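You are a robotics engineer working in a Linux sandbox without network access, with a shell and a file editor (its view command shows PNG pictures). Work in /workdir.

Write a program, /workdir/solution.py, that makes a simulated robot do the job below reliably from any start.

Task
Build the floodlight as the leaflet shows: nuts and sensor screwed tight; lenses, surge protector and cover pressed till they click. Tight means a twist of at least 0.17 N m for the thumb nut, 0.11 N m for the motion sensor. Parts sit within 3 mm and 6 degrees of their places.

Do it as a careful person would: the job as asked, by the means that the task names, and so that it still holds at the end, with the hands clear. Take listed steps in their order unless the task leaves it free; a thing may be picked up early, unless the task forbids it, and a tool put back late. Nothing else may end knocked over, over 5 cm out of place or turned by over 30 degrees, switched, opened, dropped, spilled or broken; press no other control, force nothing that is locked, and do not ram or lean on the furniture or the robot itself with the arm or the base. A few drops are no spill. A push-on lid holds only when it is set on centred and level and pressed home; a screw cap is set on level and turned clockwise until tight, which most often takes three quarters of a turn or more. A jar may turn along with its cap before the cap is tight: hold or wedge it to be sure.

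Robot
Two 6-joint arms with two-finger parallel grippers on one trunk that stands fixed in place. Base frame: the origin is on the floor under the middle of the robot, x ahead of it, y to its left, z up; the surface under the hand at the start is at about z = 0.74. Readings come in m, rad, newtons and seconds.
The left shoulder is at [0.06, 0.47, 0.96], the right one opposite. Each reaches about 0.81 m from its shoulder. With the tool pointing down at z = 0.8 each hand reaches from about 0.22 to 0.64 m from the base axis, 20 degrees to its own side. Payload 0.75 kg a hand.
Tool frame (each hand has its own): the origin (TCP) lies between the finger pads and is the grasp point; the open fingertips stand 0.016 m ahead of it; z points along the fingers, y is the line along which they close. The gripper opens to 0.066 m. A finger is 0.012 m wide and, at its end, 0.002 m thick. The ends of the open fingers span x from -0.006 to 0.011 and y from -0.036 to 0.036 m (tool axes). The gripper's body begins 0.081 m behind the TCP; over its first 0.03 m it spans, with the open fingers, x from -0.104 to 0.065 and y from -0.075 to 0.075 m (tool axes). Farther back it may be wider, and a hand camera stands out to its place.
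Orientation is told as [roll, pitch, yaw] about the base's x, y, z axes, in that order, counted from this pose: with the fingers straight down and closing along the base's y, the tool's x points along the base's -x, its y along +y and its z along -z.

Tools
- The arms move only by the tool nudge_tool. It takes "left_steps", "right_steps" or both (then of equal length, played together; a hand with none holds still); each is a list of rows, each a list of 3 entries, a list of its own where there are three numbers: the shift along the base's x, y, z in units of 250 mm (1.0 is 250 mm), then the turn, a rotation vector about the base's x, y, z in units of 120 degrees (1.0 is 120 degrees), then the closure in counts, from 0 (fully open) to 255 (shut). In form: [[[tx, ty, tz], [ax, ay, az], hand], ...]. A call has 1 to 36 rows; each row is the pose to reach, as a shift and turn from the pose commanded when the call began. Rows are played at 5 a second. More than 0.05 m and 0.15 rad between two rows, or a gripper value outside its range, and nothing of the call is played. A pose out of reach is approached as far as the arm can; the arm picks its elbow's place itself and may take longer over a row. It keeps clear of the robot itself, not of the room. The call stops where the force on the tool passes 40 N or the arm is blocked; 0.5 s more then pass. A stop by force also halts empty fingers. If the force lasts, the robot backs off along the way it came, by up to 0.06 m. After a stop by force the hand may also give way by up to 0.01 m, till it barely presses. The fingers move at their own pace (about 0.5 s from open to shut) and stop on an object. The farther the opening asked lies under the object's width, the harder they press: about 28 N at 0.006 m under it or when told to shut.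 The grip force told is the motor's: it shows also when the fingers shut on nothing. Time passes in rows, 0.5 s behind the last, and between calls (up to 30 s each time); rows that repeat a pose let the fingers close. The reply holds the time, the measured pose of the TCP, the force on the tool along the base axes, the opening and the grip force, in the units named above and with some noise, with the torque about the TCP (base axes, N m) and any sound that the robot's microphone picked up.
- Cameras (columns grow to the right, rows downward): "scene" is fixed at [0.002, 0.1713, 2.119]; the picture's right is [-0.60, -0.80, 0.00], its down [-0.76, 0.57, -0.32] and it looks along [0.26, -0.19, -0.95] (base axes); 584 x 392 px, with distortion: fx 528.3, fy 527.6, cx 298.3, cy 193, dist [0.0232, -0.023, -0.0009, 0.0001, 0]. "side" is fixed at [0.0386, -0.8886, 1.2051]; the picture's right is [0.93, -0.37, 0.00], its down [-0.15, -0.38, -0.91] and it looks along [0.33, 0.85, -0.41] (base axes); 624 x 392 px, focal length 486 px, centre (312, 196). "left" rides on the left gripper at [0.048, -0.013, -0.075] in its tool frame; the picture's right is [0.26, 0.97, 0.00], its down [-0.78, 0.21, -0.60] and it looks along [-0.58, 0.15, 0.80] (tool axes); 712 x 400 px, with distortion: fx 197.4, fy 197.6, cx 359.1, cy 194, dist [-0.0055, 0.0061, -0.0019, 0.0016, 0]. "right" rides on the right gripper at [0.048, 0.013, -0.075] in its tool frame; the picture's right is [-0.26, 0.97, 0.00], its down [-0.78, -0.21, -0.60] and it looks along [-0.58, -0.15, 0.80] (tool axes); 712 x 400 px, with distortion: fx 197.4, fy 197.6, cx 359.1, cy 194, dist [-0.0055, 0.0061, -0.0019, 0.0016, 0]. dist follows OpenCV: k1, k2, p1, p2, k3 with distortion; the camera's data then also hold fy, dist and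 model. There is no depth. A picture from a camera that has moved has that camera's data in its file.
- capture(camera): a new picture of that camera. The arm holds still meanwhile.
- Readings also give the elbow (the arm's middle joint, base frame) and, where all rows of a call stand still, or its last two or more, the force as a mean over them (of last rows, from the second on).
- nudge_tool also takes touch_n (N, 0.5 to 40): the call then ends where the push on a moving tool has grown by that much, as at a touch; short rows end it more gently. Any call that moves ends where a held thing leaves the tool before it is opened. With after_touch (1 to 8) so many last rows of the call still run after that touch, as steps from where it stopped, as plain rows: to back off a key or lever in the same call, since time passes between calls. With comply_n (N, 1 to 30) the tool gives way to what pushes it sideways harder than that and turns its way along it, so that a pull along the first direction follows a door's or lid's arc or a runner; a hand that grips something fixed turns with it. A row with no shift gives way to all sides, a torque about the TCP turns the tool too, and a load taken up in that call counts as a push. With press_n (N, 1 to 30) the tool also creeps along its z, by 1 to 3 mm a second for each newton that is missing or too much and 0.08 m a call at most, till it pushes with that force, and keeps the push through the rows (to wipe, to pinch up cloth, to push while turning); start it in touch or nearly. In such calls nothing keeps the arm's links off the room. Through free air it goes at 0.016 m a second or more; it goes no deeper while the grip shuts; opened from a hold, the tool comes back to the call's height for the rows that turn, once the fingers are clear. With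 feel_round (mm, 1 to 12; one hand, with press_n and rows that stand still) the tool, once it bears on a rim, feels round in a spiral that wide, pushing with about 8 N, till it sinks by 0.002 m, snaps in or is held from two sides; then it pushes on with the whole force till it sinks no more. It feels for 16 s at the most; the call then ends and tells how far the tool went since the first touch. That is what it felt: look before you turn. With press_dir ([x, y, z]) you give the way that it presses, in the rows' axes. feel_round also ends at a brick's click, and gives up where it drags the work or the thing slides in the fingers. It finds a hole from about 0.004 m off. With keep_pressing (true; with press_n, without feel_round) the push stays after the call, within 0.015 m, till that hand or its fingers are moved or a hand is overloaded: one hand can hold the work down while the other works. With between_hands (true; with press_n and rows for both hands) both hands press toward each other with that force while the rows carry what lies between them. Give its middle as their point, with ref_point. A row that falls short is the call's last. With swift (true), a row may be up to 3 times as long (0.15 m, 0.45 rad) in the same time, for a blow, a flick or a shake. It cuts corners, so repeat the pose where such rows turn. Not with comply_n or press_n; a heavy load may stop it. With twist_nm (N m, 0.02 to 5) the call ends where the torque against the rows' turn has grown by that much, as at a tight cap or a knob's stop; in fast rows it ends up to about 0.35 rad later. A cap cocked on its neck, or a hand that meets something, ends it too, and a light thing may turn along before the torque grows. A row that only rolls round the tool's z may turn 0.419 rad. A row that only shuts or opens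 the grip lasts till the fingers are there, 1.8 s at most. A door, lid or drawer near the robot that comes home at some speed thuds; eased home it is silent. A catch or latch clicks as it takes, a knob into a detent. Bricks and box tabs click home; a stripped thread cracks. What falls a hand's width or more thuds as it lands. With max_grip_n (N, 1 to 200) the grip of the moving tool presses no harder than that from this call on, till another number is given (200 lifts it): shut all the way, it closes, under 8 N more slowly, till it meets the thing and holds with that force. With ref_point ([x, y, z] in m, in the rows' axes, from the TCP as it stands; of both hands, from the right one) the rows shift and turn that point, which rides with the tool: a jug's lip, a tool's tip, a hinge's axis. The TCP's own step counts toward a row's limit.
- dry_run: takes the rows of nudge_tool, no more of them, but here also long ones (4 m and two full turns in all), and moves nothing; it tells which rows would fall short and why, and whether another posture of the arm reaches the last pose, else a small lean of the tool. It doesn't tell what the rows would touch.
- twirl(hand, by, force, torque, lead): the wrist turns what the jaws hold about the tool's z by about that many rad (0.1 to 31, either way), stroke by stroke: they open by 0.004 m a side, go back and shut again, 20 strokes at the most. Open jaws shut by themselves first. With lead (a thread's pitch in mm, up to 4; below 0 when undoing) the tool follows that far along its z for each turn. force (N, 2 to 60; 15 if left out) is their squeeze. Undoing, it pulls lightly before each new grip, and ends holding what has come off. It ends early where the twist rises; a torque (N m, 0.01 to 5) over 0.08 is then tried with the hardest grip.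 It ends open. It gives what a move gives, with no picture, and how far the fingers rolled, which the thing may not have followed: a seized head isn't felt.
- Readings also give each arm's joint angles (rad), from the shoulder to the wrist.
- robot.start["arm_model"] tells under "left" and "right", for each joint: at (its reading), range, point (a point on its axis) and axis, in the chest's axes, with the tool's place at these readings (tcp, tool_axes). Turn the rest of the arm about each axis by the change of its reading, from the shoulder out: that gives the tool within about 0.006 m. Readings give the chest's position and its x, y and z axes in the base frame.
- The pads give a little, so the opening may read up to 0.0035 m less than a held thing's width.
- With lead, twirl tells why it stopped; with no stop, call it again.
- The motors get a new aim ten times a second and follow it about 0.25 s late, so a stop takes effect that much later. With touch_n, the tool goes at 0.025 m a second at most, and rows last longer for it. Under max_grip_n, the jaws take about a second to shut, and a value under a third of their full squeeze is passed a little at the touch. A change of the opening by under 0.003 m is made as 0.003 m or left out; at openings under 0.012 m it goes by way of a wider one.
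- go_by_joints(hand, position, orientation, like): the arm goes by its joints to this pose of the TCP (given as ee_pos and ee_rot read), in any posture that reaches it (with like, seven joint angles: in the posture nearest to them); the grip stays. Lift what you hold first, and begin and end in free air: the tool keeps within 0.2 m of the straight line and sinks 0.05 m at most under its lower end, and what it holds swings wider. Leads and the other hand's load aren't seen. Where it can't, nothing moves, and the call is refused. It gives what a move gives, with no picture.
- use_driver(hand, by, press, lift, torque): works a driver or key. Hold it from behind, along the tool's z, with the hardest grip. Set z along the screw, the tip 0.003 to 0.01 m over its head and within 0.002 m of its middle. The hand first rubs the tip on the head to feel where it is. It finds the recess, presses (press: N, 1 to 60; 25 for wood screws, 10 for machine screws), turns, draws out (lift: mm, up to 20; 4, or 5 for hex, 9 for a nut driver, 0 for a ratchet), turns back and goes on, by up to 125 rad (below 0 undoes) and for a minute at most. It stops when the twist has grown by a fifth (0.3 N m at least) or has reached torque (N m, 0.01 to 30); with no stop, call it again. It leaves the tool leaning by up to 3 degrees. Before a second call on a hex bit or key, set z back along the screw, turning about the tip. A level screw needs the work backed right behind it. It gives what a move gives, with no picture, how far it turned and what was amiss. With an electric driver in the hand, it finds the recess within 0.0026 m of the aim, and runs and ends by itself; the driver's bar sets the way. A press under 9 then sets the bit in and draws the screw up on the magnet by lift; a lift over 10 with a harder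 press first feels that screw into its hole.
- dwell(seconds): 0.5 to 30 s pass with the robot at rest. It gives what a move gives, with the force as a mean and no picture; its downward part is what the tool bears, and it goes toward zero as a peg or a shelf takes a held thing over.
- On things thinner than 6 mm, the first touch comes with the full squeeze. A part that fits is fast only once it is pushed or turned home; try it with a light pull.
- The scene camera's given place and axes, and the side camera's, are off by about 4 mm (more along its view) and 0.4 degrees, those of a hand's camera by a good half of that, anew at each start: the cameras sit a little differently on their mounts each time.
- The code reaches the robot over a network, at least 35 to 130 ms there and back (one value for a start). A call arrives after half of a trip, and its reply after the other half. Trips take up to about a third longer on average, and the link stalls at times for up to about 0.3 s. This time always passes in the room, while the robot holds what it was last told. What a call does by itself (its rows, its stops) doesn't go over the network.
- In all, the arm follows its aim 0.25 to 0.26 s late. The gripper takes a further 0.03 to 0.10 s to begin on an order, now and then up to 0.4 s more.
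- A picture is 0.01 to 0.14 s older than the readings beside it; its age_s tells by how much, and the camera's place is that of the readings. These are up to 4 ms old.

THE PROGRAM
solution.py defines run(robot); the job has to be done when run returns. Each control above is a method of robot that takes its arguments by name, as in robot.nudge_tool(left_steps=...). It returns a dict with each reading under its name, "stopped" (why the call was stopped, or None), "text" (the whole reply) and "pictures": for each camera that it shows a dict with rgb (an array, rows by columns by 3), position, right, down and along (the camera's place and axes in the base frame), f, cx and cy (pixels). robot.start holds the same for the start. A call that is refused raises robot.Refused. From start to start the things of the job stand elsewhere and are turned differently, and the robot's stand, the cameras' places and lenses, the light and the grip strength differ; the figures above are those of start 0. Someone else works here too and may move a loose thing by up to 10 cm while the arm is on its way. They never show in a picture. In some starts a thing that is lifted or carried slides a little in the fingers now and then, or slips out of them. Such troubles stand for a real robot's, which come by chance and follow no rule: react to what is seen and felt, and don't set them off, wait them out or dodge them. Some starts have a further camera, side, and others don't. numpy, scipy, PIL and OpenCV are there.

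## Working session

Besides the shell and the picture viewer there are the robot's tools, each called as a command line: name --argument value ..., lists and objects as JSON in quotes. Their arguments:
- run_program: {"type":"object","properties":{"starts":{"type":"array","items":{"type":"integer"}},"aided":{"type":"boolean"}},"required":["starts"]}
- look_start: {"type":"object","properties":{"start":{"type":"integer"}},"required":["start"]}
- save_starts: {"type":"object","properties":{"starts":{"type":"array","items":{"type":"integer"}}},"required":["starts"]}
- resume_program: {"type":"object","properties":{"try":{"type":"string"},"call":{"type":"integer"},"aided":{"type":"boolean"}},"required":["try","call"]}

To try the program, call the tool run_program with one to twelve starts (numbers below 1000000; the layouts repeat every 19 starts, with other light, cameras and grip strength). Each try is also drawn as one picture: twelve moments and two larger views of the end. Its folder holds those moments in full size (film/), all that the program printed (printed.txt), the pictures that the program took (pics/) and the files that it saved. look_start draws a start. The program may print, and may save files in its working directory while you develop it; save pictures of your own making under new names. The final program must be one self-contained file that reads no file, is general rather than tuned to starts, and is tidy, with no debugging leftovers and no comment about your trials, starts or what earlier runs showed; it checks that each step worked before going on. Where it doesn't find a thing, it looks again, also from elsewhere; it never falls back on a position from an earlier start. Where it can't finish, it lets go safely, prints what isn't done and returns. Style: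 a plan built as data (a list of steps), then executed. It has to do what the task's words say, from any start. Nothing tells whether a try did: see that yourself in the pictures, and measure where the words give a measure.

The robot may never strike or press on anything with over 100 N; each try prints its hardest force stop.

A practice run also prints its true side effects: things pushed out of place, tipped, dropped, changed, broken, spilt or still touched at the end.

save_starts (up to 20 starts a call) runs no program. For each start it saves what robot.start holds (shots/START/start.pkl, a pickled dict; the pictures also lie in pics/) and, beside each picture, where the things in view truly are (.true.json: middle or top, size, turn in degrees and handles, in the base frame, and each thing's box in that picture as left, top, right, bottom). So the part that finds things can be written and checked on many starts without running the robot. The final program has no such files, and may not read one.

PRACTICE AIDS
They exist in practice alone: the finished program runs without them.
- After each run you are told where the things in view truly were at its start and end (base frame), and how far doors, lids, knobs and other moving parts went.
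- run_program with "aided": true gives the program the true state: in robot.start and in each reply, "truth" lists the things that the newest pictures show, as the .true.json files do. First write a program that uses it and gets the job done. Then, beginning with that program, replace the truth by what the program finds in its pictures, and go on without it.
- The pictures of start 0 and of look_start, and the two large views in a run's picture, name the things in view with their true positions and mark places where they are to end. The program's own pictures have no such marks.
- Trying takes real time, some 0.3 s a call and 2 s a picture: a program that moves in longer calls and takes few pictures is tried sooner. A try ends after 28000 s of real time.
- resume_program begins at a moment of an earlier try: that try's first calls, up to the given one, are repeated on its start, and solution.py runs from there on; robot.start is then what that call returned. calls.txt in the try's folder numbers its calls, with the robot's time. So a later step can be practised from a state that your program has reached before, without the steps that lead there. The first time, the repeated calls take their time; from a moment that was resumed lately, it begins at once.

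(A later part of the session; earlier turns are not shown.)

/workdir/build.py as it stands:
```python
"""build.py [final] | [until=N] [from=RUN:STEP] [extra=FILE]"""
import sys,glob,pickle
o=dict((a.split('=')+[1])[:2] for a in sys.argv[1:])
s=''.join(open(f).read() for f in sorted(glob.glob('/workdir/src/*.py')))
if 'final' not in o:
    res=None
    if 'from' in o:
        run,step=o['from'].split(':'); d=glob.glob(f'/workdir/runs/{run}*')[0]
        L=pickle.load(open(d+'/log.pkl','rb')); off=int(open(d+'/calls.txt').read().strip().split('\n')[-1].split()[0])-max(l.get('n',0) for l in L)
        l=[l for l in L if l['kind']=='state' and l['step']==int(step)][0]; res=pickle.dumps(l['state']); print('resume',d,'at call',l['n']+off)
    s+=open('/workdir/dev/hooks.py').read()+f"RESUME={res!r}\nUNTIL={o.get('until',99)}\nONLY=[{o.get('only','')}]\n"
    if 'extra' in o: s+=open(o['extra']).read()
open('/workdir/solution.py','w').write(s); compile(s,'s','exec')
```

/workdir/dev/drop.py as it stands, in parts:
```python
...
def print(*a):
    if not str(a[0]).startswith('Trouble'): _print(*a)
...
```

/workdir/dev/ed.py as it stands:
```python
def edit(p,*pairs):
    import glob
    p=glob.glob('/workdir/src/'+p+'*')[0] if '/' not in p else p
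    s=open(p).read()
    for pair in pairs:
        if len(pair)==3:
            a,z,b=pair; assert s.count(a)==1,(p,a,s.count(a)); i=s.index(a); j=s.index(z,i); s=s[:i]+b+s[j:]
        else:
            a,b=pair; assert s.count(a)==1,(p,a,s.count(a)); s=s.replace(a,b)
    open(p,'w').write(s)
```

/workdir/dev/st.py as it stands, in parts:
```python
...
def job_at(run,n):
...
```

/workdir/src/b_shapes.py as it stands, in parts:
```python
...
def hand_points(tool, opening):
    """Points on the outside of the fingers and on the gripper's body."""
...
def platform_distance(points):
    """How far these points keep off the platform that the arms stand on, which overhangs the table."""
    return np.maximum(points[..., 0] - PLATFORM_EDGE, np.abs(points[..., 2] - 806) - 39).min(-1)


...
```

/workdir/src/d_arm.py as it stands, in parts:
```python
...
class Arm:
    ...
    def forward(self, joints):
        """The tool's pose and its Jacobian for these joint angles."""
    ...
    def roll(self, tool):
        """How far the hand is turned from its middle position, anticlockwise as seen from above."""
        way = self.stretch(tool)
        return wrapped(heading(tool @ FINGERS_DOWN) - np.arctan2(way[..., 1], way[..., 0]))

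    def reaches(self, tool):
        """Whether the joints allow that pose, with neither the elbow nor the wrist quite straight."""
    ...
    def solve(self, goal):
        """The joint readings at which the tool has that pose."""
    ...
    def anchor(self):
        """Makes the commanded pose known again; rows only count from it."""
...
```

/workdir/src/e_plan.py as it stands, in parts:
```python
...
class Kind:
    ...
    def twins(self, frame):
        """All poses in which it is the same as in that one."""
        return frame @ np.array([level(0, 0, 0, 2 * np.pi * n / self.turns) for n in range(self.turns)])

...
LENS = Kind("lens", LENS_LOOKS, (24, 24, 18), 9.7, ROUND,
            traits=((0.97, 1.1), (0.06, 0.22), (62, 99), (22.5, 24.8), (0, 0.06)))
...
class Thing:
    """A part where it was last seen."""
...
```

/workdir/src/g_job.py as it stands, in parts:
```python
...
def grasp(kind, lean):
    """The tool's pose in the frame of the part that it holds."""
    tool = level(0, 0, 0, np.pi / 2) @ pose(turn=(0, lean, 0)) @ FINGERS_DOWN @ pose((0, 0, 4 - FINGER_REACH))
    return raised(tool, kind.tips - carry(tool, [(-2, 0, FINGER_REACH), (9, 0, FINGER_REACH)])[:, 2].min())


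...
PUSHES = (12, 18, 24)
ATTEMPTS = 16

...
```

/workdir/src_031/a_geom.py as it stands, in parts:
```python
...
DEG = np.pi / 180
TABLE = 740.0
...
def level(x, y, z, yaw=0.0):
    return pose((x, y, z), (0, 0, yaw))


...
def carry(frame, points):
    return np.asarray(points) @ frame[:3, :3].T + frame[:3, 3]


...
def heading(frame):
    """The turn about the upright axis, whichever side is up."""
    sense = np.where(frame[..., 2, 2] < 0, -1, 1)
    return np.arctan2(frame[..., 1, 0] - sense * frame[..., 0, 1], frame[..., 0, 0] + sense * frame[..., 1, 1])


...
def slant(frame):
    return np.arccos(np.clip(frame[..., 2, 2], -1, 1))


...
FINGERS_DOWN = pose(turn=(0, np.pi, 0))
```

```bash
cd /workdir && ./lg 034_start88 7 99 "open|fit body" | cut -c1-170 | head -70
```

```text
 0 0.0 STEP 7 lens
 1 598.5 mv r [297. -599. 1011.] miss [-2.9 0.5 1.4 -0.4 -0.4 0.2] e [1 6 14 -4 -3 -3]
 2 598.5 SURVEY 2 of 2 [] body [373.1 -63.7 0.2] []
 2 598.5 PICK lens [228. -240. 740.] tilt 0 right lean 0 yaw 165.00 cost 3.73
 3 607.5 mv r [233. -241. 823.] miss [1.7 -0.7 1.1 0.2 -0.1 0.2] e [-7 1 4 1 0 -11]
 4 607.5 fit lens/0 0.00 [0.5 -0. 0. -0. 0. -0. ]
 4 607.5 TROUBLE the lens isn't where it was seen
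 5 609.2 st 0 [-0.2 -0.2 -0.3 0. ] e [-6 12 5 1 -5 -11] F [2 4 -1]
 7 612.2 mv r [234. -240. 868.] miss [2. 2. 0.8 0.4 -0.4 0.1] e [1 25 12 -1 -6 -2]
 8 618.7 mv r [299. -600. 1018.] miss [-0.7 0.2 7.5 -0.6 -1.1 0.3] e [2 1 10 -1 6 -5]
 9 618.7 SURVEY 2 of 2 BAD [('lens', array([538., -284.]))] body [373.1 -63.7 0.2] []
 9 618.7 PICK lens [538. -284. 740.] tilt 0 right lean 0 yaw 60.00 cost 1.78
 10 627.1 mv r [532. -288. 819.] miss [-4.7 -1. -2.3 -0.5 0.5 0.1] e [3 0 21 -5 -1 4]
 11 627.1 fit lens/0 0.95 [-0.6 -5.2 18.7 8.5 -3. -0. ]
 11 627.1 TROUBLE the lens isn't where it was seen
 12 634.5 st 0 [0.7 0.8 0.3 0.1] e [3 16 14 -1 -1 1] F [-1 -1 0]
 14 637.5 mv r [534. -286. 864.] miss [0.9 0.5 -1.2 0. -0.1 0.2] e [-1 36 14 -1 -3 -3]
 15 641.2 mv r [298. -596. 1013.] miss [-1.7 4.3 3. -0.4 -0.3 0.2] e [16 4 11 -4 3 11]
 16 641.2 SURVEY 2 of 2 BAD [('lens', array([538., -284.]))] body [373.1 -63.7 0.2] []
 16 641.2 PICK lens [538. -284. 740.] tilt 0 right lean 0 yaw 90.00 cost 2.44
 17 647.4 mv r [535. -290. 819.] miss [-3.1 -3. -3. -0.4 0.5 0. ] e [-2 4 17 -4 -1 -1]
 18 647.4 fit lens/0 1.00 [-1.7 -5.9 19.3 6.6 -2.2 0. ]
 18 647.4 TROUBLE the lens isn't where it was seen
 19 655.1 st 0 [0.6 0.9 -0.2 0. ] e [-1 16 14 -2 -3 -1] F [-5 -2 -2]
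 21 658.1 mv r [537. -290. 863.] miss [0.8 -1.5 -0.3 0.1 -0.1 0. ] e [-2 31 18 0 -4 -4]
 22 662.5 mv r [303. -600. 1011.] miss [2.9 -0.4 0.7 -0.6 -0.5 0.3] e [9 23 1 -6 -10 3]
 23 662.5 SURVEY 2 of 2 BAD [('lens', array([538., -284.]))] body [373.1 -63.7 0.2] []
 23 662.5 PICK lens [538. -284. 740.] tilt 0 right lean 0 yaw -45.00 cost 2.36
 24 668.0 mv r [532. -285. 818.] miss [-4. -3.5 -3.8 -0.5 0.8 0.2] e [-2 4 19 -3 1 -5]
 25 668.0 fit lens/0 1.00 [1. -2.7 19.1 6.5 -1.4 0. ]
 25 668.0 TROUBLE the lens isn't where it was seen
 26 676.4 st 0 [0.6 1. -0.4 -0. ] e [-3 15 16 0 -1 -7] F [-9 -4 -1]
 28 679.4 mv r [535. -284. 862.] miss [1. 0.3 -1.3 -0.1 0.3 0.2] e [1 41 4 1 8 -4]
 29 682.6 mv r [299. -602. 1012.] miss [-0.9 -1.5 1.8 -0.7 -0.4 -0.2] e [1 13 7 -8 -5 3]
 30 682.6 SURVEY 2 of 2 BAD [('lens', array([564., -112.]))] body [373.1 -63.7 0.2] []
 30 682.6 PICK lens [564. -112. 740.] tilt 0 right lean 16 yaw 15.00 cost 9.07
 31 694.5 mv r [558. -116. 821.] miss [0.1 -2.3 -1.6 -0.4 0.6 0.2] e [-4 11 -5 4 14 -10]
 32 694.5 fit lens/0 0.40 [-4.2 -1.8 0. -0. 0. 0. ]
 32 694.5 TROUBLE the lens isn't where it was seen
 33 703.0 st 0 [0.8 0.9 -1.4 -0.2] e [-3 16 -4 0 8 -4] F [1 2 3]
 35 706.2 mv r [561. -114. 860.] miss [1.6 0.7 -4.3 -0.4 0.3 0.1] e [1 56 -13 -1 15 -3]
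 36 709.9 mv r [299. -599. 1007.] miss [-0.7 0.7 -3.3 -0.3 0.1 0. ] e [6 21 16 -5 -11 5]
 37 709.9 SURVEY 2 of 2 BAD [('lens', array([564., -112.]))] body [373.1 -63.7 0.2] []
 37 709.9 PICK lens [564. -112. 740.] tilt 0 right lean 16 yaw 15.00 cost 6.31
 38 716.0 mv r [554. -114. 817.] miss [-3.6 -0.6 -5.4 -0.6 0.7 -0.1] e [3 11 8 -1 8 5]
 39 716.0 fit lens/0 0.39 [-4.2 -1.5 0.1 -0. -0. -0. ]
 39 716.0 TROUBLE the lens isn't where it was seen
 40 724.0 st 0 [-0. 0.3 -0.3 -0.1] e [3 15 7 -2 10 5] F [-11 -9 0]
 42 727.0 mv r [554. -115. 857.] miss [-1.3 -0.8 -4.7 -0.3 0.3 0.3] e [-1 37 25 0 -5 -5]
 43 730.9 mv r [294. -598. 1007.] miss [-6.3 2. -2.6 -0.3 0.1 -0.2] e [1 2 31 -5 -7 4]
 44 730.9 SURVEY 2 of 2 BAD [('lens', array([564., -112.]))] body [373.1 -63.7 0.2] []
 44 730.9 PICK lens [564. -112. 740.] tilt 0 right lean 12 yaw 30.00 cost 11.04
 45 738.9 mv r [557. -115. 818.] miss [-2.1 0.1 -4.9 -0.9 0.7 0. ] e [4 21 -14 -6 21 4]
 46 738.9 fit lens/0 0.41 [-5.4 -0.3 -0.4 0. 0. 0. ]
 46 738.9 TROUBLE the lens isn't where it was seen
 47 747.0 st 0 [1.6 3. 0.5 -0. ] e [4 23 -17 1 18 2] F [-6 -3 3]
 49 750.5 mv r [561. -111. 864.] miss [1.3 0.7 0.4 -0.2 0.1 0.2] e [-1 48 -12 -1 18 -4]
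 50 754.3 mv r [300. -598. 1008.] miss [-0.5 1.7 -2.1 -0.3 -0.1 0. ] e [10 17 16 -5 -11 9]
 51 754.3 SURVEY 2 of 2 BAD [('lens', array([426., -372.]))] body [373.1 -63.7 0.2] []
 51 754.3 PICK lens [426. -372. 740.] tilt 0 right lean 4 yaw 15.00 cost 1.20
 52 761.7 mv r [420. -373. 824.] miss [-1.8 0.4 2.1 0. -0.1 0.2] e [2 -5 10 0 2 -1]
 53 761.7 fit lens/0 0.23 [1.5 3.2 0.1 0. 0. -0. ]
 53 761.7 TROUBLE the lens isn't where it was seen
 54 769.8 st 0 [-2. -0.4 -0.9 0.1] e [2 12 11 2 1 -4] F [0 1 -2]
 56 772.8 mv r [420. -373. 871.] miss [1.1 0. 2.2 0.1 -0.3 0.2] e [-3 22 13 1 1 -5]
 57 775.2 mv r [297. -599. 1009.] miss [-3.2 0.6 -0.9 0.1 0.1 0.1] e [-2 14 14 0 0 -6]
 58 775.2 SURVEY 2 of 2 BAD [('lens', array([506., -102.]))] body [373.1 -63.7 0.2] []
 58 775.2 PICK lens [506. -102. 740.] tilt 0 right lean 4 yaw 75.00 cost 3.39
 59 784.0 mv r [501. -107. 818.] miss [-3.6 -1. -4.4 -0.8 0.6 0.1] e [4 9 10 -5 6 3]
 60 784.0 fit lens/0 0.37 [6.8 -9.4 0.1 -0. 0. 0. ]
```

```bash
cd /workdir && python3 build.py from=031_start88:7
```

```text
resume /workdir/runs/031_start88 at call 421
```

resume_program --try "031_start88" --call 421 --aided true

```text
start 88: the program ran to its end; ended at 1602 s after 452 calls; force stops 0; side effects: none; picture: runs/035_start88/film.png
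truly, at the start (base frame, m): diode board middle [0.342, 0.202, 0.757], turned 0.0 degrees; lens plate middle [0.34, 0.269, 0.759], turned 4.0 degrees; lamp driver middle [0.534, -0.103, 0.751], turned 6.0 degrees; thumb nut middle [0.248, 0.033, 0.746], turned 36.0 degrees; thumb nut middle [0.209, 0.097, 0.746], turned 82.0 degrees; frosted lens middle [0.227, -0.238, 0.749], turned 132.0 degrees; frosted lens middle [0.53, -0.016, 0.749], turned 154.0 degrees; frosted lens middle [0.262, -0.362, 0.749], turned -145.0 degrees; frosted lens middle [0.443, -0.306, 0.749], turned -38.0 degrees; frosted lens middle [0.283, -0.485, 0.749], turned -138.0 degrees; surge protector middle [0.342, -0.329, 0.752], turned 171.0 degrees; gear cover middle [0.413, -0.419, 0.755], turned 93.0 degrees; motion sensor middle [0.537, -0.281, 0.755], turned -60.0 degrees; floodlight body middle [0.372, -0.051, 0.766], turned -90.0 degrees; leaflet middle [0.697, -0.072, 0.873], turned -91.0 degrees
truly, at the end (base frame, m): diode board middle [0.336, -0.059, 0.774], turned -90.0 degrees; lens plate middle [0.336, -0.061, 0.779], turned -90.0 degrees; lamp driver middle [0.534, -0.103, 0.751], turned 6.0 degrees; thumb nut middle [0.336, -0.148, 0.788], turned 21.0 degrees; thumb nut middle [0.336, 0.028, 0.788], turned -179.0 degrees; frosted lens middle [0.179, -0.204, 0.749], turned 123.0 degrees; frosted lens middle [0.335, -0.031, 0.785], turned -177.0 degrees; frosted lens middle [0.336, -0.091, 0.785], turned -98.0 degrees; frosted lens middle [0.336, -0.061, 0.785], turned 7.0 degrees; frosted lens middle [0.336, -0.121, 0.785], turned -54.0 degrees; surge protector middle [0.342, -0.329, 0.752], turned 171.0 degrees; gear cover middle [0.413, -0.419, 0.755], turned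 93.0 degrees; motion sensor middle [0.537, -0.281, 0.755], turned -60.0 degrees; open polybag middle [0.363, 0.91, 0.779]
Trouble: the lens isn't where it was seen
Trouble: no hand can take the lens to its seat
Trouble: no hand can take the lens to its seat
Trouble: no hand can take the lens to its seat
Trouble: no lens is found
Trouble: no lens is found
Trouble: no lens is found
Trouble: no lens is found
Trouble: no lens is found
Trouble: no lens is found
Trouble: no lens is found
Trouble: no lens is found
Trouble: no lens is found
Trouble: no lens is found
Trouble: no lens is found
Trouble: no lens is found
Trouble: no lens is found
calls 452 clock 1601.9
```

```bash
cd /workdir && ./lg 035_start88 8 9 "open|fit body" | cut -c1-170 | head -60
```

```text
 49 684.3 STEP 8 lens
 50 688.7 mv r [295. -598. 1012.] miss [-4.8 2. 2.4 -0.6 -0.6 0.1] e [4 -6 22 -5 -4 2]
 52 702.6 mv l [301. 382. 928.] miss [0.6 1.7 -1.5 0.2 0.1 0.2] e [-6 8 6 -3 -4 0]
 54 705.1 mv l [302. 127. 930.] miss [1.8 -3. 0.1 -0.2 -0.1 -0.5] e [-1 12 4 0 -1 -9]
 56 710.9 mv l [280. 120. 931.] miss [0.3 0.3 1.4 0.1 -0.2 -0.2] e [-1 26 2 -4 4 -2]
 58 712.8 mv l [403. 154. 933.] miss [3.5 3.9 2.7 0. -0. 0.4] e [-10 2 11 0 7 -4]
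 60 715.3 mv l [441. 403. 930.] miss [0.9 3.3 0.2 -0.1 -0.2 0.6] e [-8 25 6 1 -4 1]
 62 717.4 mv l [281. 400. 932.] miss [1. 0.3 1.6 0. -0.5 0. ] e [-1 16 3 -3 -1 2]
 64 719.7 mv l [300. 601. 1013.] miss [0.3 0.9 3.4 0.3 -0.1 -0.1] e [2 3 6 -3 9 -1]
 65 725.7 mv r [298. -381. 930.] miss [-1.6 -1.3 0. -0.2 0.3 -0.1] e [-2 2 6 -2 7 2]
 66 725.7 SURVEY 5 of 5 [] body [373.3 -63.6 0.2] (array([373., -51., 766.]), -90.0, 0)
 66 725.7 TROUBLE no hand can take the lens to its seat
 67 735.0 mv r [301. -601. 1016.] miss [0.5 -1.4 5.5 -0.6 -1. 0.4] e [-1 10 9 -2 0 -8]
 69 749.6 mv l [300. 381. 931.] miss [0.4 0.6 0.5 -0.1 -0.2 0.2] e [-4 1 5 0 -2 1]
 71 752.1 mv l [300. 127. 930.] miss [-0.5 -3. 0.2 -0.1 -0.1 -0.3] e [4 9 8 -1 0 0]
 73 758.0 mv l [281. 119. 932.] miss [0.6 -1. 2.2 -0.1 -0.2 -0.2] e [0 27 -3 -2 5 -2]
 75 760.0 mv l [401. 151. 928.] miss [0.7 0.5 -1.9 -0.1 0. 0.3] e [-1 6 20 1 -7 3]
 77 762.5 mv l [440. 406. 932.] miss [-0.2 5.5 2.3 -0.1 -0.2 0.3] e [-13 19 7 1 2 -9]
 79 764.7 mv l [278. 401. 933.] miss [-2.1 1.1 2.8 -0.1 -1.1 0. ] e [0 -5 16 -4 -5 4]
 81 767.2 mv l [302. 602. 1011.] miss [2. 1.9 1.4 0.3 -0.2 -0.1] e [1 8 8 -3 -1 -1]
 82 773.2 mv r [299. -380. 930.] miss [-1. 0.1 0.4 -0. -0.1 0.1] e [1 -1 7 -2 0 2]
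 83 773.2 SURVEY 5 of 5 [] body [373.3 -63.6 0.2] (array([373., -51., 766.]), -90.0, 0)
 83 773.2 TROUBLE no hand can take the lens to its seat
 84 781.9 mv r [301. -600. 1018.] miss [0.7 0. 8. -0.7 -1.1 0.6] e [4 5 5 -2 7 -7]
 86 793.1 mv l [299. 380. 930.] miss [-0.9 0.2 0.1 0. 0.2 0.4] e [-2 3 4 1 4 7]
 88 795.5 mv l [304. 127. 930.] miss [3.8 -2.6 0.1 -0.1 -0.1 -0. ] e [-5 16 -2 0 3 -4]
 90 801.3 mv l [281. 120. 932.] miss [0.6 -0.1 2.3 -0.1 -0.2 -0.2] e [-2 25 1 -2 3 -4]
 92 803.3 mv l [401. 152. 931.] miss [1. 2.2 0.6 0. -0.1 0.3] e [-3 1 20 -1 0 1]
 94 805.6 mv l [443. 403. 931.] miss [2.9 2.8 0.6 -0.1 -0.2 0.5] e [-7 31 -4 1 0 -1]
 96 807.7 mv l [279. 397. 937.] miss [-1.3 -2.6 6.9 -0.1 -0.8 0. ] e [13 -1 -3 -2 16 15]
 98 809.9 mv l [298. 599. 1011.] miss [-1.8 -1.1 1. 0.4 -0.3 -0.1] e [4 -9 24 -3 -3 2]
 99 815.9 mv r [300. -381. 931.] miss [-0.3 -0.8 0.6 -0. -0.1 -0.2] e [-3 0 6 -2 1 4]
 100 815.9 SURVEY 5 of 5 [] body [373.3 -63.6 0.2] (array([373., -51., 766.]), -90.0, 0)
 100 815.9 TROUBLE no hand can take the lens to its seat
 101 825.5 mv r [301. -601. 1016.] miss [1.3 -0.8 6.2 -0.7 -1.1 0.5] e [2 9 7 -2 0 -7]
 103 840.5 mv l [300. 382. 931.] miss [0.1 1.5 1.3 -0.1 0.1 0.2] e [-9 1 2 2 6 -4]
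 105 843.0 mv l [301. 130. 931.] miss [1.1 0.1 0.6 -0.1 -0.1 -0.3] e [-4 5 14 0 1 -7]
 107 849.0 mv l [280. 120. 932.] miss [0.3 -0.1 2.3 0.1 -0.2 -0.5] e [0 25 0 -3 6 -6]
 109 850.8 mv l [400. 150. 929.] miss [-0.4 0.2 -0.9 -0.2 -0.3 0.3] e [2 -1 27 -1 -13 7]
 111 853.3 mv l [445. 400. 930.] miss [4.7 0. -0.4 0.1 -0.3 0.6] e [1 39 -11 -3 -1 10]
 113 855.4 mv l [283. 400. 934.] miss [3.2 -0.5 4.3 -0.2 -1. 0.1] e [-2 13 -4 -2 -1 1]
 115 857.7 mv l [300. 600. 1011.] miss [0.3 0. 0.7 0.3 -0.2 0.4] e [3 1 17 -2 -3 9]
 116 863.7 mv r [298. -383. 930.] miss [-2.3 -2.5 0.1 -0.3 0.5 -0.3] e [-6 0 7 -2 10 2]
 118 866.2 mv r [300. -128. 931.] miss [-0.4 1.8 1.1 0.1 -0.1 0.2] e [2 5 11 -1 1 0]
 120 872.2 mv r [281. -121. 930.] miss [0.8 -0.8 0.4 -0. -0.2 0.2] e [-3 26 6 -3 -1 -3]
 122 874.1 mv r [402. -151. 928.] miss [2.3 -1.4 -1.7 0.1 -0.1 -0.3] e [-4 7 18 0 -7 -1]
 124 876.7 mv r [439. -400. 929.] miss [-0.8 0.1 -1.1 -0.2 0. -0.1] e [4 27 8 -4 -3 6]
 126 878.8 mv r [281. -401. 932.] miss [1. -0.5 2.2 0.2 -0.7 0.2] e [-4 11 5 -1 -3 -7]
 127 878.8 TROUBLE no lens is found
 128 886.7 mv r [299. -601. 1010.] miss [-0.5 -1.4 0.3 -0.2 -0.5 -0.1] e [-5 -2 20 1 -8 -6]
 130 900.4 mv l [301. 381. 931.] miss [1. 1.3 0.6 0. -0.1 0.2] e [-7 4 2 -1 1 -1]
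 132 902.9 mv l [299. 132. 931.] miss [-1.3 2.4 1.2 -0.2 -0.2 -0.2] e [-2 -8 30 -1 -6 -4]
 134 908.8 mv l [279. 120. 931.] miss [-0.5 -0.3 1. 0.1 -0.2 -0.2] e [2 27 3 -5 2 3]
 136 910.7 mv l [404. 152. 929.] miss [4. 1.5 -0.6 -0.1 -0.3 0.3] e [-6 8 13 -3 -6 -1]
 138 913.2 mv l [442. 400. 935.] miss [1.5 0. 4.7 0. -0.2 0.5] e [1 24 -9 -1 13 8]
 140 915.4 mv l [284. 400. 933.] miss [3.8 -0.2 3. -0.2 -0.7 0. ] e [-6 20 -6 0 -2 -4]
 142 917.8 mv l [301. 596. 1013.] miss [1.2 -3.7 2.5 0.2 -0.2 -0.1] e [16 -3 14 -1 4 14]
 143 923.8 mv r [300. -381. 932.] miss [-0.3 -1. 1.8 -0. -0.2 0.1] e [-4 -3 4 -2 5 -4]
 145 926.4 mv r [303. -128. 932.] miss [2.7 1.6 2.4 0. -0.2 0.2] e [-4 9 0 -2 8 -4]
 147 932.3 mv r [281. -119. 931.] miss [1.2 0.6 1. 0.1 -0.2 0.2] e [-3 29 0 -1 1 -3]
```

```bash
cd /workdir/dev && cat st.py | head -30; cat > n7.py <<'EOF'
from st import *
j=job_at('031_start88',483)
j=j[0] if isinstance(j,tuple) else j
arm=j.arms[1]; print(arm.errors[:6]/DEG,arm.errors[6:9])
for x in (175,179,183,187,191):
  th=Thing(LENS,level(x,-204,TABLE)); out=[]
  for lean in (22,30,38,46,54):
    tools=(LENS.twins(th.pose)@np.array([grasp(LENS,s*lean*DEG) for s in(1,-1)])[:,None]).reshape(-1,4,4); tools=tools[arm.reaches(tools)]
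    R=[(min(a:=platform_distance(hand_points(t,36)),b:=platform_distance(hand_points(arm.forward(arm.solve(t))[0],36))),a,b,heading(t@FINGERS_DOWN)/DEG) for t in tools]
    out.append('%d: %.0f/%.0f y%.0f'%(lean,*max(R)[1:]))
  print(x,out)
EOF
python3 n7.py
```

```text
"""rebuild a Job as of a logged call"""
from lib import *
class R: pass
def job_at(run,n):
    L=pickle.load(open(f'/workdir/runs/{run}/log.pkl','rb')); r=R(); r.start=L[0]['o']; j=Job(r); t=j.table
    l=[l for l in L if l['kind']=='state' and l['n']<n][-1]; S=l['state']
    for a,s in zip(j.arms,S['arms']): vars(a).update(s)
    t.body=Thing(BODY,S['body']); t.mat=Thing(MAT,S['mat']); t.leaflet=S['leaflet'] is not None and Thing(LEAFLET,S['leaflet']) or None; t.rack=Thing(RACK,S['rack'])
    for i in S['done']: t.build_in(PLAN[i],PLAN[i].kind.looks[0])
    j.step=PLAN[l['step']]
    sc=[c for c in L if c['kind']=='call' and 'scene' in c['o']['pictures'] and l['n']<c['n']<=n]
    return j,[View(c['o']['pictures']['scene']) for c in sc],L
def survey(j,views):
    j.close_ups=lambda:iter(())
    for v in views:
        j.overview=lambda:v; th=j.survey(j.step.kind)
    return th
[-1.49 -0.25  0.04  4.4   0.34  2.55] [-0.14 -7.53 -0.61]
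175 ['22: -3/-12 y180', '30: -2/-4 y180', '38: -0/-2 y180', '46: -4/-4 y165', '54: -2/-4 y-0']
179 ['22: 0/-8 y180', '30: 2/0 y180', '38: 3/1 y180', '46: -1/0 y165', '54: 1/0 y-0']
183 ['22: 4/-4 y180', '30: 4/2 y180', '38: 4/3 y180', '46: 2/1 y165', '54: 1/1 y-0']
187 ['22: 6/0 y180', '30: 7/6 y180', '38: 8/7 y180', '46: 3/5 y165', '54: 5/4 y-0']
191 ['22: 10/4 y180', '30: 11/8 y180', '38: 10/8 y180', '46: 7/8 y165', '54: 8/7 y-0']
```

```bash
cd /workdir/dev && cat > e_33.py <<'EOF'
from ed import edit
edit('g',
('''        costs = (slant(tools @ FINGERS_DOWN) / (5 * DEG) + arm.roll(tools) ** 2 + 30 * blind
                 + np.maximum(10 - room, 0) ** 2 / 5 + lift ** 2 / 2
''','''        gap = np.minimum(platform_distance(points) + 3, platform_distance(carry(as_read, points)))
        costs = (slant(tools @ FINGERS_DOWN) / (5 * DEG) + arm.roll(tools) ** 2 + 30 * blind
                 + np.maximum(10 - room, 0) ** 2 / 5 + lift ** 2 / 2 + 20 * np.maximum(8 - gap, 0)
'''),
('''        clear = (platform_distance(points) > 4) & (platform_distance(carry(as_read, points)) > 7)
        return np.where(clear & (lift < 13), costs, np.inf)
''','''        return np.where(lift < 13, costs, np.inf)
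'''),
('''0.4 * side) @ FINGERS_DOWN, TABLE + 170)
''','''0.4 * side) @ FINGERS_DOWN, TABLE + 170)
        arm.anchor()
'''))
EOF
python3 e_33.py && cd .. && python3 build.py from=035_start88:8
```

```text
resume /workdir/runs/035_start88 at call 470
```

```bash
cd /workdir && sed -i 's/return np.where(lift < 13, costs, np.inf)/return np.where((gap > -2) \& (lift < 13), costs, np.inf)/' src/g_job.py && python3 build.py from=035_start88:8 && sed -i 's/^ATTEMPTS = 16/ATTEMPTS = 4/' solution.py
```

```text
resume /workdir/runs/035_start88 at call 470
```

resume_program --try "035_start88" --call 470 --aided true

```text
start 88: the program ran to its end; ended at 1137 s after 305 calls; force stops 0; side effects: none; picture: runs/036_start88/film.png
truly, at the start (base frame, m): diode board middle [0.342, 0.202, 0.757], turned 0.0 degrees; lens plate middle [0.34, 0.269, 0.759], turned 4.0 degrees; lamp driver middle [0.534, -0.103, 0.751], turned 6.0 degrees; thumb nut middle [0.248, 0.033, 0.746], turned 36.0 degrees; thumb nut middle [0.209, 0.097, 0.746], turned 82.0 degrees; frosted lens middle [0.227, -0.238, 0.749], turned 132.0 degrees; frosted lens middle [0.53, -0.016, 0.749], turned 154.0 degrees; frosted lens middle [0.262, -0.362, 0.749], turned -145.0 degrees; frosted lens middle [0.443, -0.306, 0.749], turned -38.0 degrees; frosted lens middle [0.283, -0.485, 0.749], turned -138.0 degrees; surge protector middle [0.342, -0.329, 0.752], turned 171.0 degrees; gear cover middle [0.413, -0.419, 0.755], turned 93.0 degrees; motion sensor middle [0.537, -0.281, 0.755], turned -60.0 degrees; floodlight body middle [0.372, -0.051, 0.766], turned -90.0 degrees; leaflet middle [0.697, -0.072, 0.873], turned -91.0 degrees
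truly, at the end (base frame, m): diode board middle [0.335, -0.06, 0.774], turned -91.0 degrees; lens plate middle [0.334, -0.061, 0.779], turned -91.0 degrees; lamp driver middle [0.41, 0.007, 0.774], turned 89.0 degrees; thumb nut middle [0.333, -0.148, 0.788], turned 20.0 degrees; thumb nut middle [0.336, 0.028, 0.788], turned -180.0 degrees; frosted lens middle [0.335, -0.001, 0.785], turned -27.0 degrees; frosted lens middle [0.334, -0.031, 0.785], turned -177.0 degrees; frosted lens middle [0.334, -0.091, 0.785], turned -98.0 degrees; frosted lens middle [0.334, -0.061, 0.785], turned 7.0 degrees; frosted lens middle [0.334, -0.121, 0.785], turned -55.0 degrees; surge protector middle [0.409, -0.055, 0.775], turned -91.0 degrees; gear cover middle [0.41, -0.012, 0.778], turned 89.0 degrees; motion sensor middle [0.408, -0.133, 0.786], turned -68.0 degrees; open polybag middle [0.363, 0.91, 0.779]
Trouble: the fingers don't get round the lens
Trouble: the fingers don't get round the lens
calls 305 clock 1137.3
```

```bash
cd /workdir && ./lg 036_start88 8 9 "open|fit body|mv l" | cut -c1-200 | head -50
```

```text
 0 0.0 STEP 8 lens
 1 688.7 mv r [296. -598. 1013.] miss [-4.3 1.8 2.8 -0.5 -0.7 -0. ] e [3 -4 19 -3 -2 2]
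 18 724.8 mv r [298. -381. 930.] miss [-1.5 -1.5 -0.1 -0.2 0.2 -0.2] e [-4 1 8 -2 4 2]
 19 724.8 SURVEY 5 of 5 [] body [373.3 -63.6 0.2] (array([373., -51., 766.]), -90.0, 0)
 19 724.8 PICK lens [184. -213. 740.] tilt 0 right lean 30 yaw 180.00 cost 100.94
 20 729.8 mv r [194. -216. 823.] miss [1.3 -2.6 0.5 -0.2 0.1 -0.3] e [2 -4 18 2 -4 4]
 21 729.8 fit lens/0 0.93 [6.8 4.6 -0.3 0. 0. -0. ]
 21 729.8 found 0.93 [179. -206.6 739.7] slant 0 true [0.2 -0.9 0.3 0. 123. ]
 22 731.4 mv r [194. -207. 784.] miss [9.5 -0.6 2.6 0.1 -0.1 -0.2] e [-2 -6 22 0 1 4]
 23 731.4 fit lens/0 0.80 [0.1 -0.1 -0.3 -0. -0. 0. ]
 23 731.4 found 0.80 [179. -206.6 739.3] slant 0 true [0.1 -1. 0.7 0. 123. ]
 24 732.6 mv r [192. -206. 773.] miss [6.6 0.7 1.6 0.2 -0.3 0.2] e [0 -2 4 -3 0 1]
 25 733.4 st [4.4 0.2 2.6 0. ] e [0 -6 4 -13 -3 9] F [0 0 4]
 26 734.2 st [3.9 0.6 2.5 0.1] e [1 -7 4 -23 -9 17] F [1 0 4]
 27 735.1 st [3.8 0.5 2.4 0.1] e [1 -7 4 -32 -16 22] F [0 0 3]
 28 735.9 st [3.7 0.4 2.4 0.1] e [1 -7 5 -41 -23 28] F [1 0 4]
 29 736.7 st [3.6 0.3 2.3 0.1] e [0 -5 5 -45 -27 33] F [0 0 4]
 30 737.5 st [3.5 0.2 2.3 0.1] e [0 -6 5 -45 -33 39] F [-1 0 3]
 31 738.3 st [3.4 0.2 2.2 0.1] e [0 -6 5 -45 -39 45] F [0 -1 3]
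 32 739.1 st 0 [-1.2 -1.1 0.6 -0.1] e [0 12 5 -44 -37 46] F [1 2 -6]
 33 739.9 st [2.5 -0.6 2.8 -0.1] e [0 -6 6 -45 -35 45] F [4 5 -2]
 34 740.7 st [2.4 -0.7 2.7 -0.1] e [0 -6 6 -45 -36 45] F [3 4 -2]
 35 741.5 st [2.3 -0.9 2.6 -0. ] e [1 -6 6 -47 -35 47] F [3 4 -2]
 36 742.3 st [2.3 -0.9 2.6 -0. ] e [1 -5 6 -45 -34 45] F [4 3 -1]
 37 743.1 st [2.2 -0.9 2.6 -0. ] e [1 -6 6 -45 -34 45] F [3 3 -1]
 38 743.9 st [2.2 -1. 2.6 -0. ] e [1 -5 6 -45 -34 45] F [2 4 -2]
 39 744.7 st [2.1 -1. 2.6 -0. ] e [1 -5 7 -45 -33 45] F [2 2 -1]
 40 745.6 st 0 [-1.1 -1.2 2.2 -0.1] e [1 7 7 -45 -30 48] F [0 0 -7]
 41 746.4 st [2.6 -0.4 4.1 -0.4] e [1 -11 7 -42 -29 43] F [-2 -2 4]
 42 747.2 st [2.9 -0.3 3.9 -0.4] e [1 -10 7 -46 -29 46] F [-3 -5 3]
 43 748.0 st [2.9 -0.2 3.9 -0.4] e [1 -9 7 -45 -29 45] F [-4 -5 4]
 44 748.8 st [3. -0.2 3.9 -0.4] e [1 -10 7 -45 -29 45] F [-1 -2 4]
 45 749.6 st [3.1 -0.1 3.9 -0.4] e [1 -10 6 -45 -28 45] F [-2 -2 3]
 46 750.4 st [3.1 -0.1 3.8 -0.4] e [1 -10 6 -45 -29 45] F [-2 -1 3]
 47 751.2 st [3.1 -0.1 3.8 -0.4] e [1 -10 6 -45 -30 45] F [-1 -2 4]
 48 752.0 st 0 [-0.8 -1. 1.4 0.1] e [1 10 5 -44 -32 41] F [1 2 -9]
 48 752.0 TROUBLE the fingers don't get round the lens
 49 752.8 st 0 [0.1 0.1 0.1 -0.1] e [1 10 6 -43 -35 40] F [2 3 -9]
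 51 756.1 mv r [205. -207. 819.] miss [17.9 1. 1.1 -0.4 -3.7 -0.3] e [3 11 7 -47 -30 40]
 52 763.3 mv r [306. -597. 1011.] miss [6.2 3.2 1.3 1.5 2.2 -0.6] e [17 67 -41 7 48 25]
 69 799.2 mv r [299. -381. 932.] miss [-0.8 -0.9 2.4 -0.1 -0.2 -0.3] e [-2 -6 4 -3 6 6]
 70 799.2 SURVEY 5 of 5 [] body [373.3 -63.6 0.2] (array([373., -51., 766.]), -90.0, 0)
 70 799.2 PICK lens [186. -213. 740.] tilt 0 right lean 30 yaw 180.00 cost 79.69
 71 804.1 mv r [198. -218. 822.] miss [3.3 -4.4 -0.5 -0.5 -0.1 0.1] e [-6 3 9 -12 3 0]
 72 804.1 fit lens/0 0.89 [7. 6.8 -0.3 0. -0. 0. ]
 72 804.1 found 0.89 [178.8 -206.5 739.7] slant 0 true [0.4 -1. 0.3 0. 123. ]
 73 809.7 mv r [199. -206. 782.] miss [13.8 0.4 1. -0.3 -0.1 -0.2] e [-7 7 4 -9 9 9]
 74 809.7 fit lens/0 0.80 [-0.1 0.1 -0.4 -0.1 -0. 0. ]
 74 809.7 found 0.80 [178.7 -206.6 739.3] slant 0 true [0.5 -0.9 0.7 0. 123. ]
 75 810.9 mv r [195. -206. 772.] miss [9.9 0.7 0.9 0.2 -0.3 0.1] e [-7 4 -4 -7 3 -2]
```

```bash
cd /workdir && python3 build.py && rm -rf src_037 && cp -r src src_037
```

```text
(no output)
```

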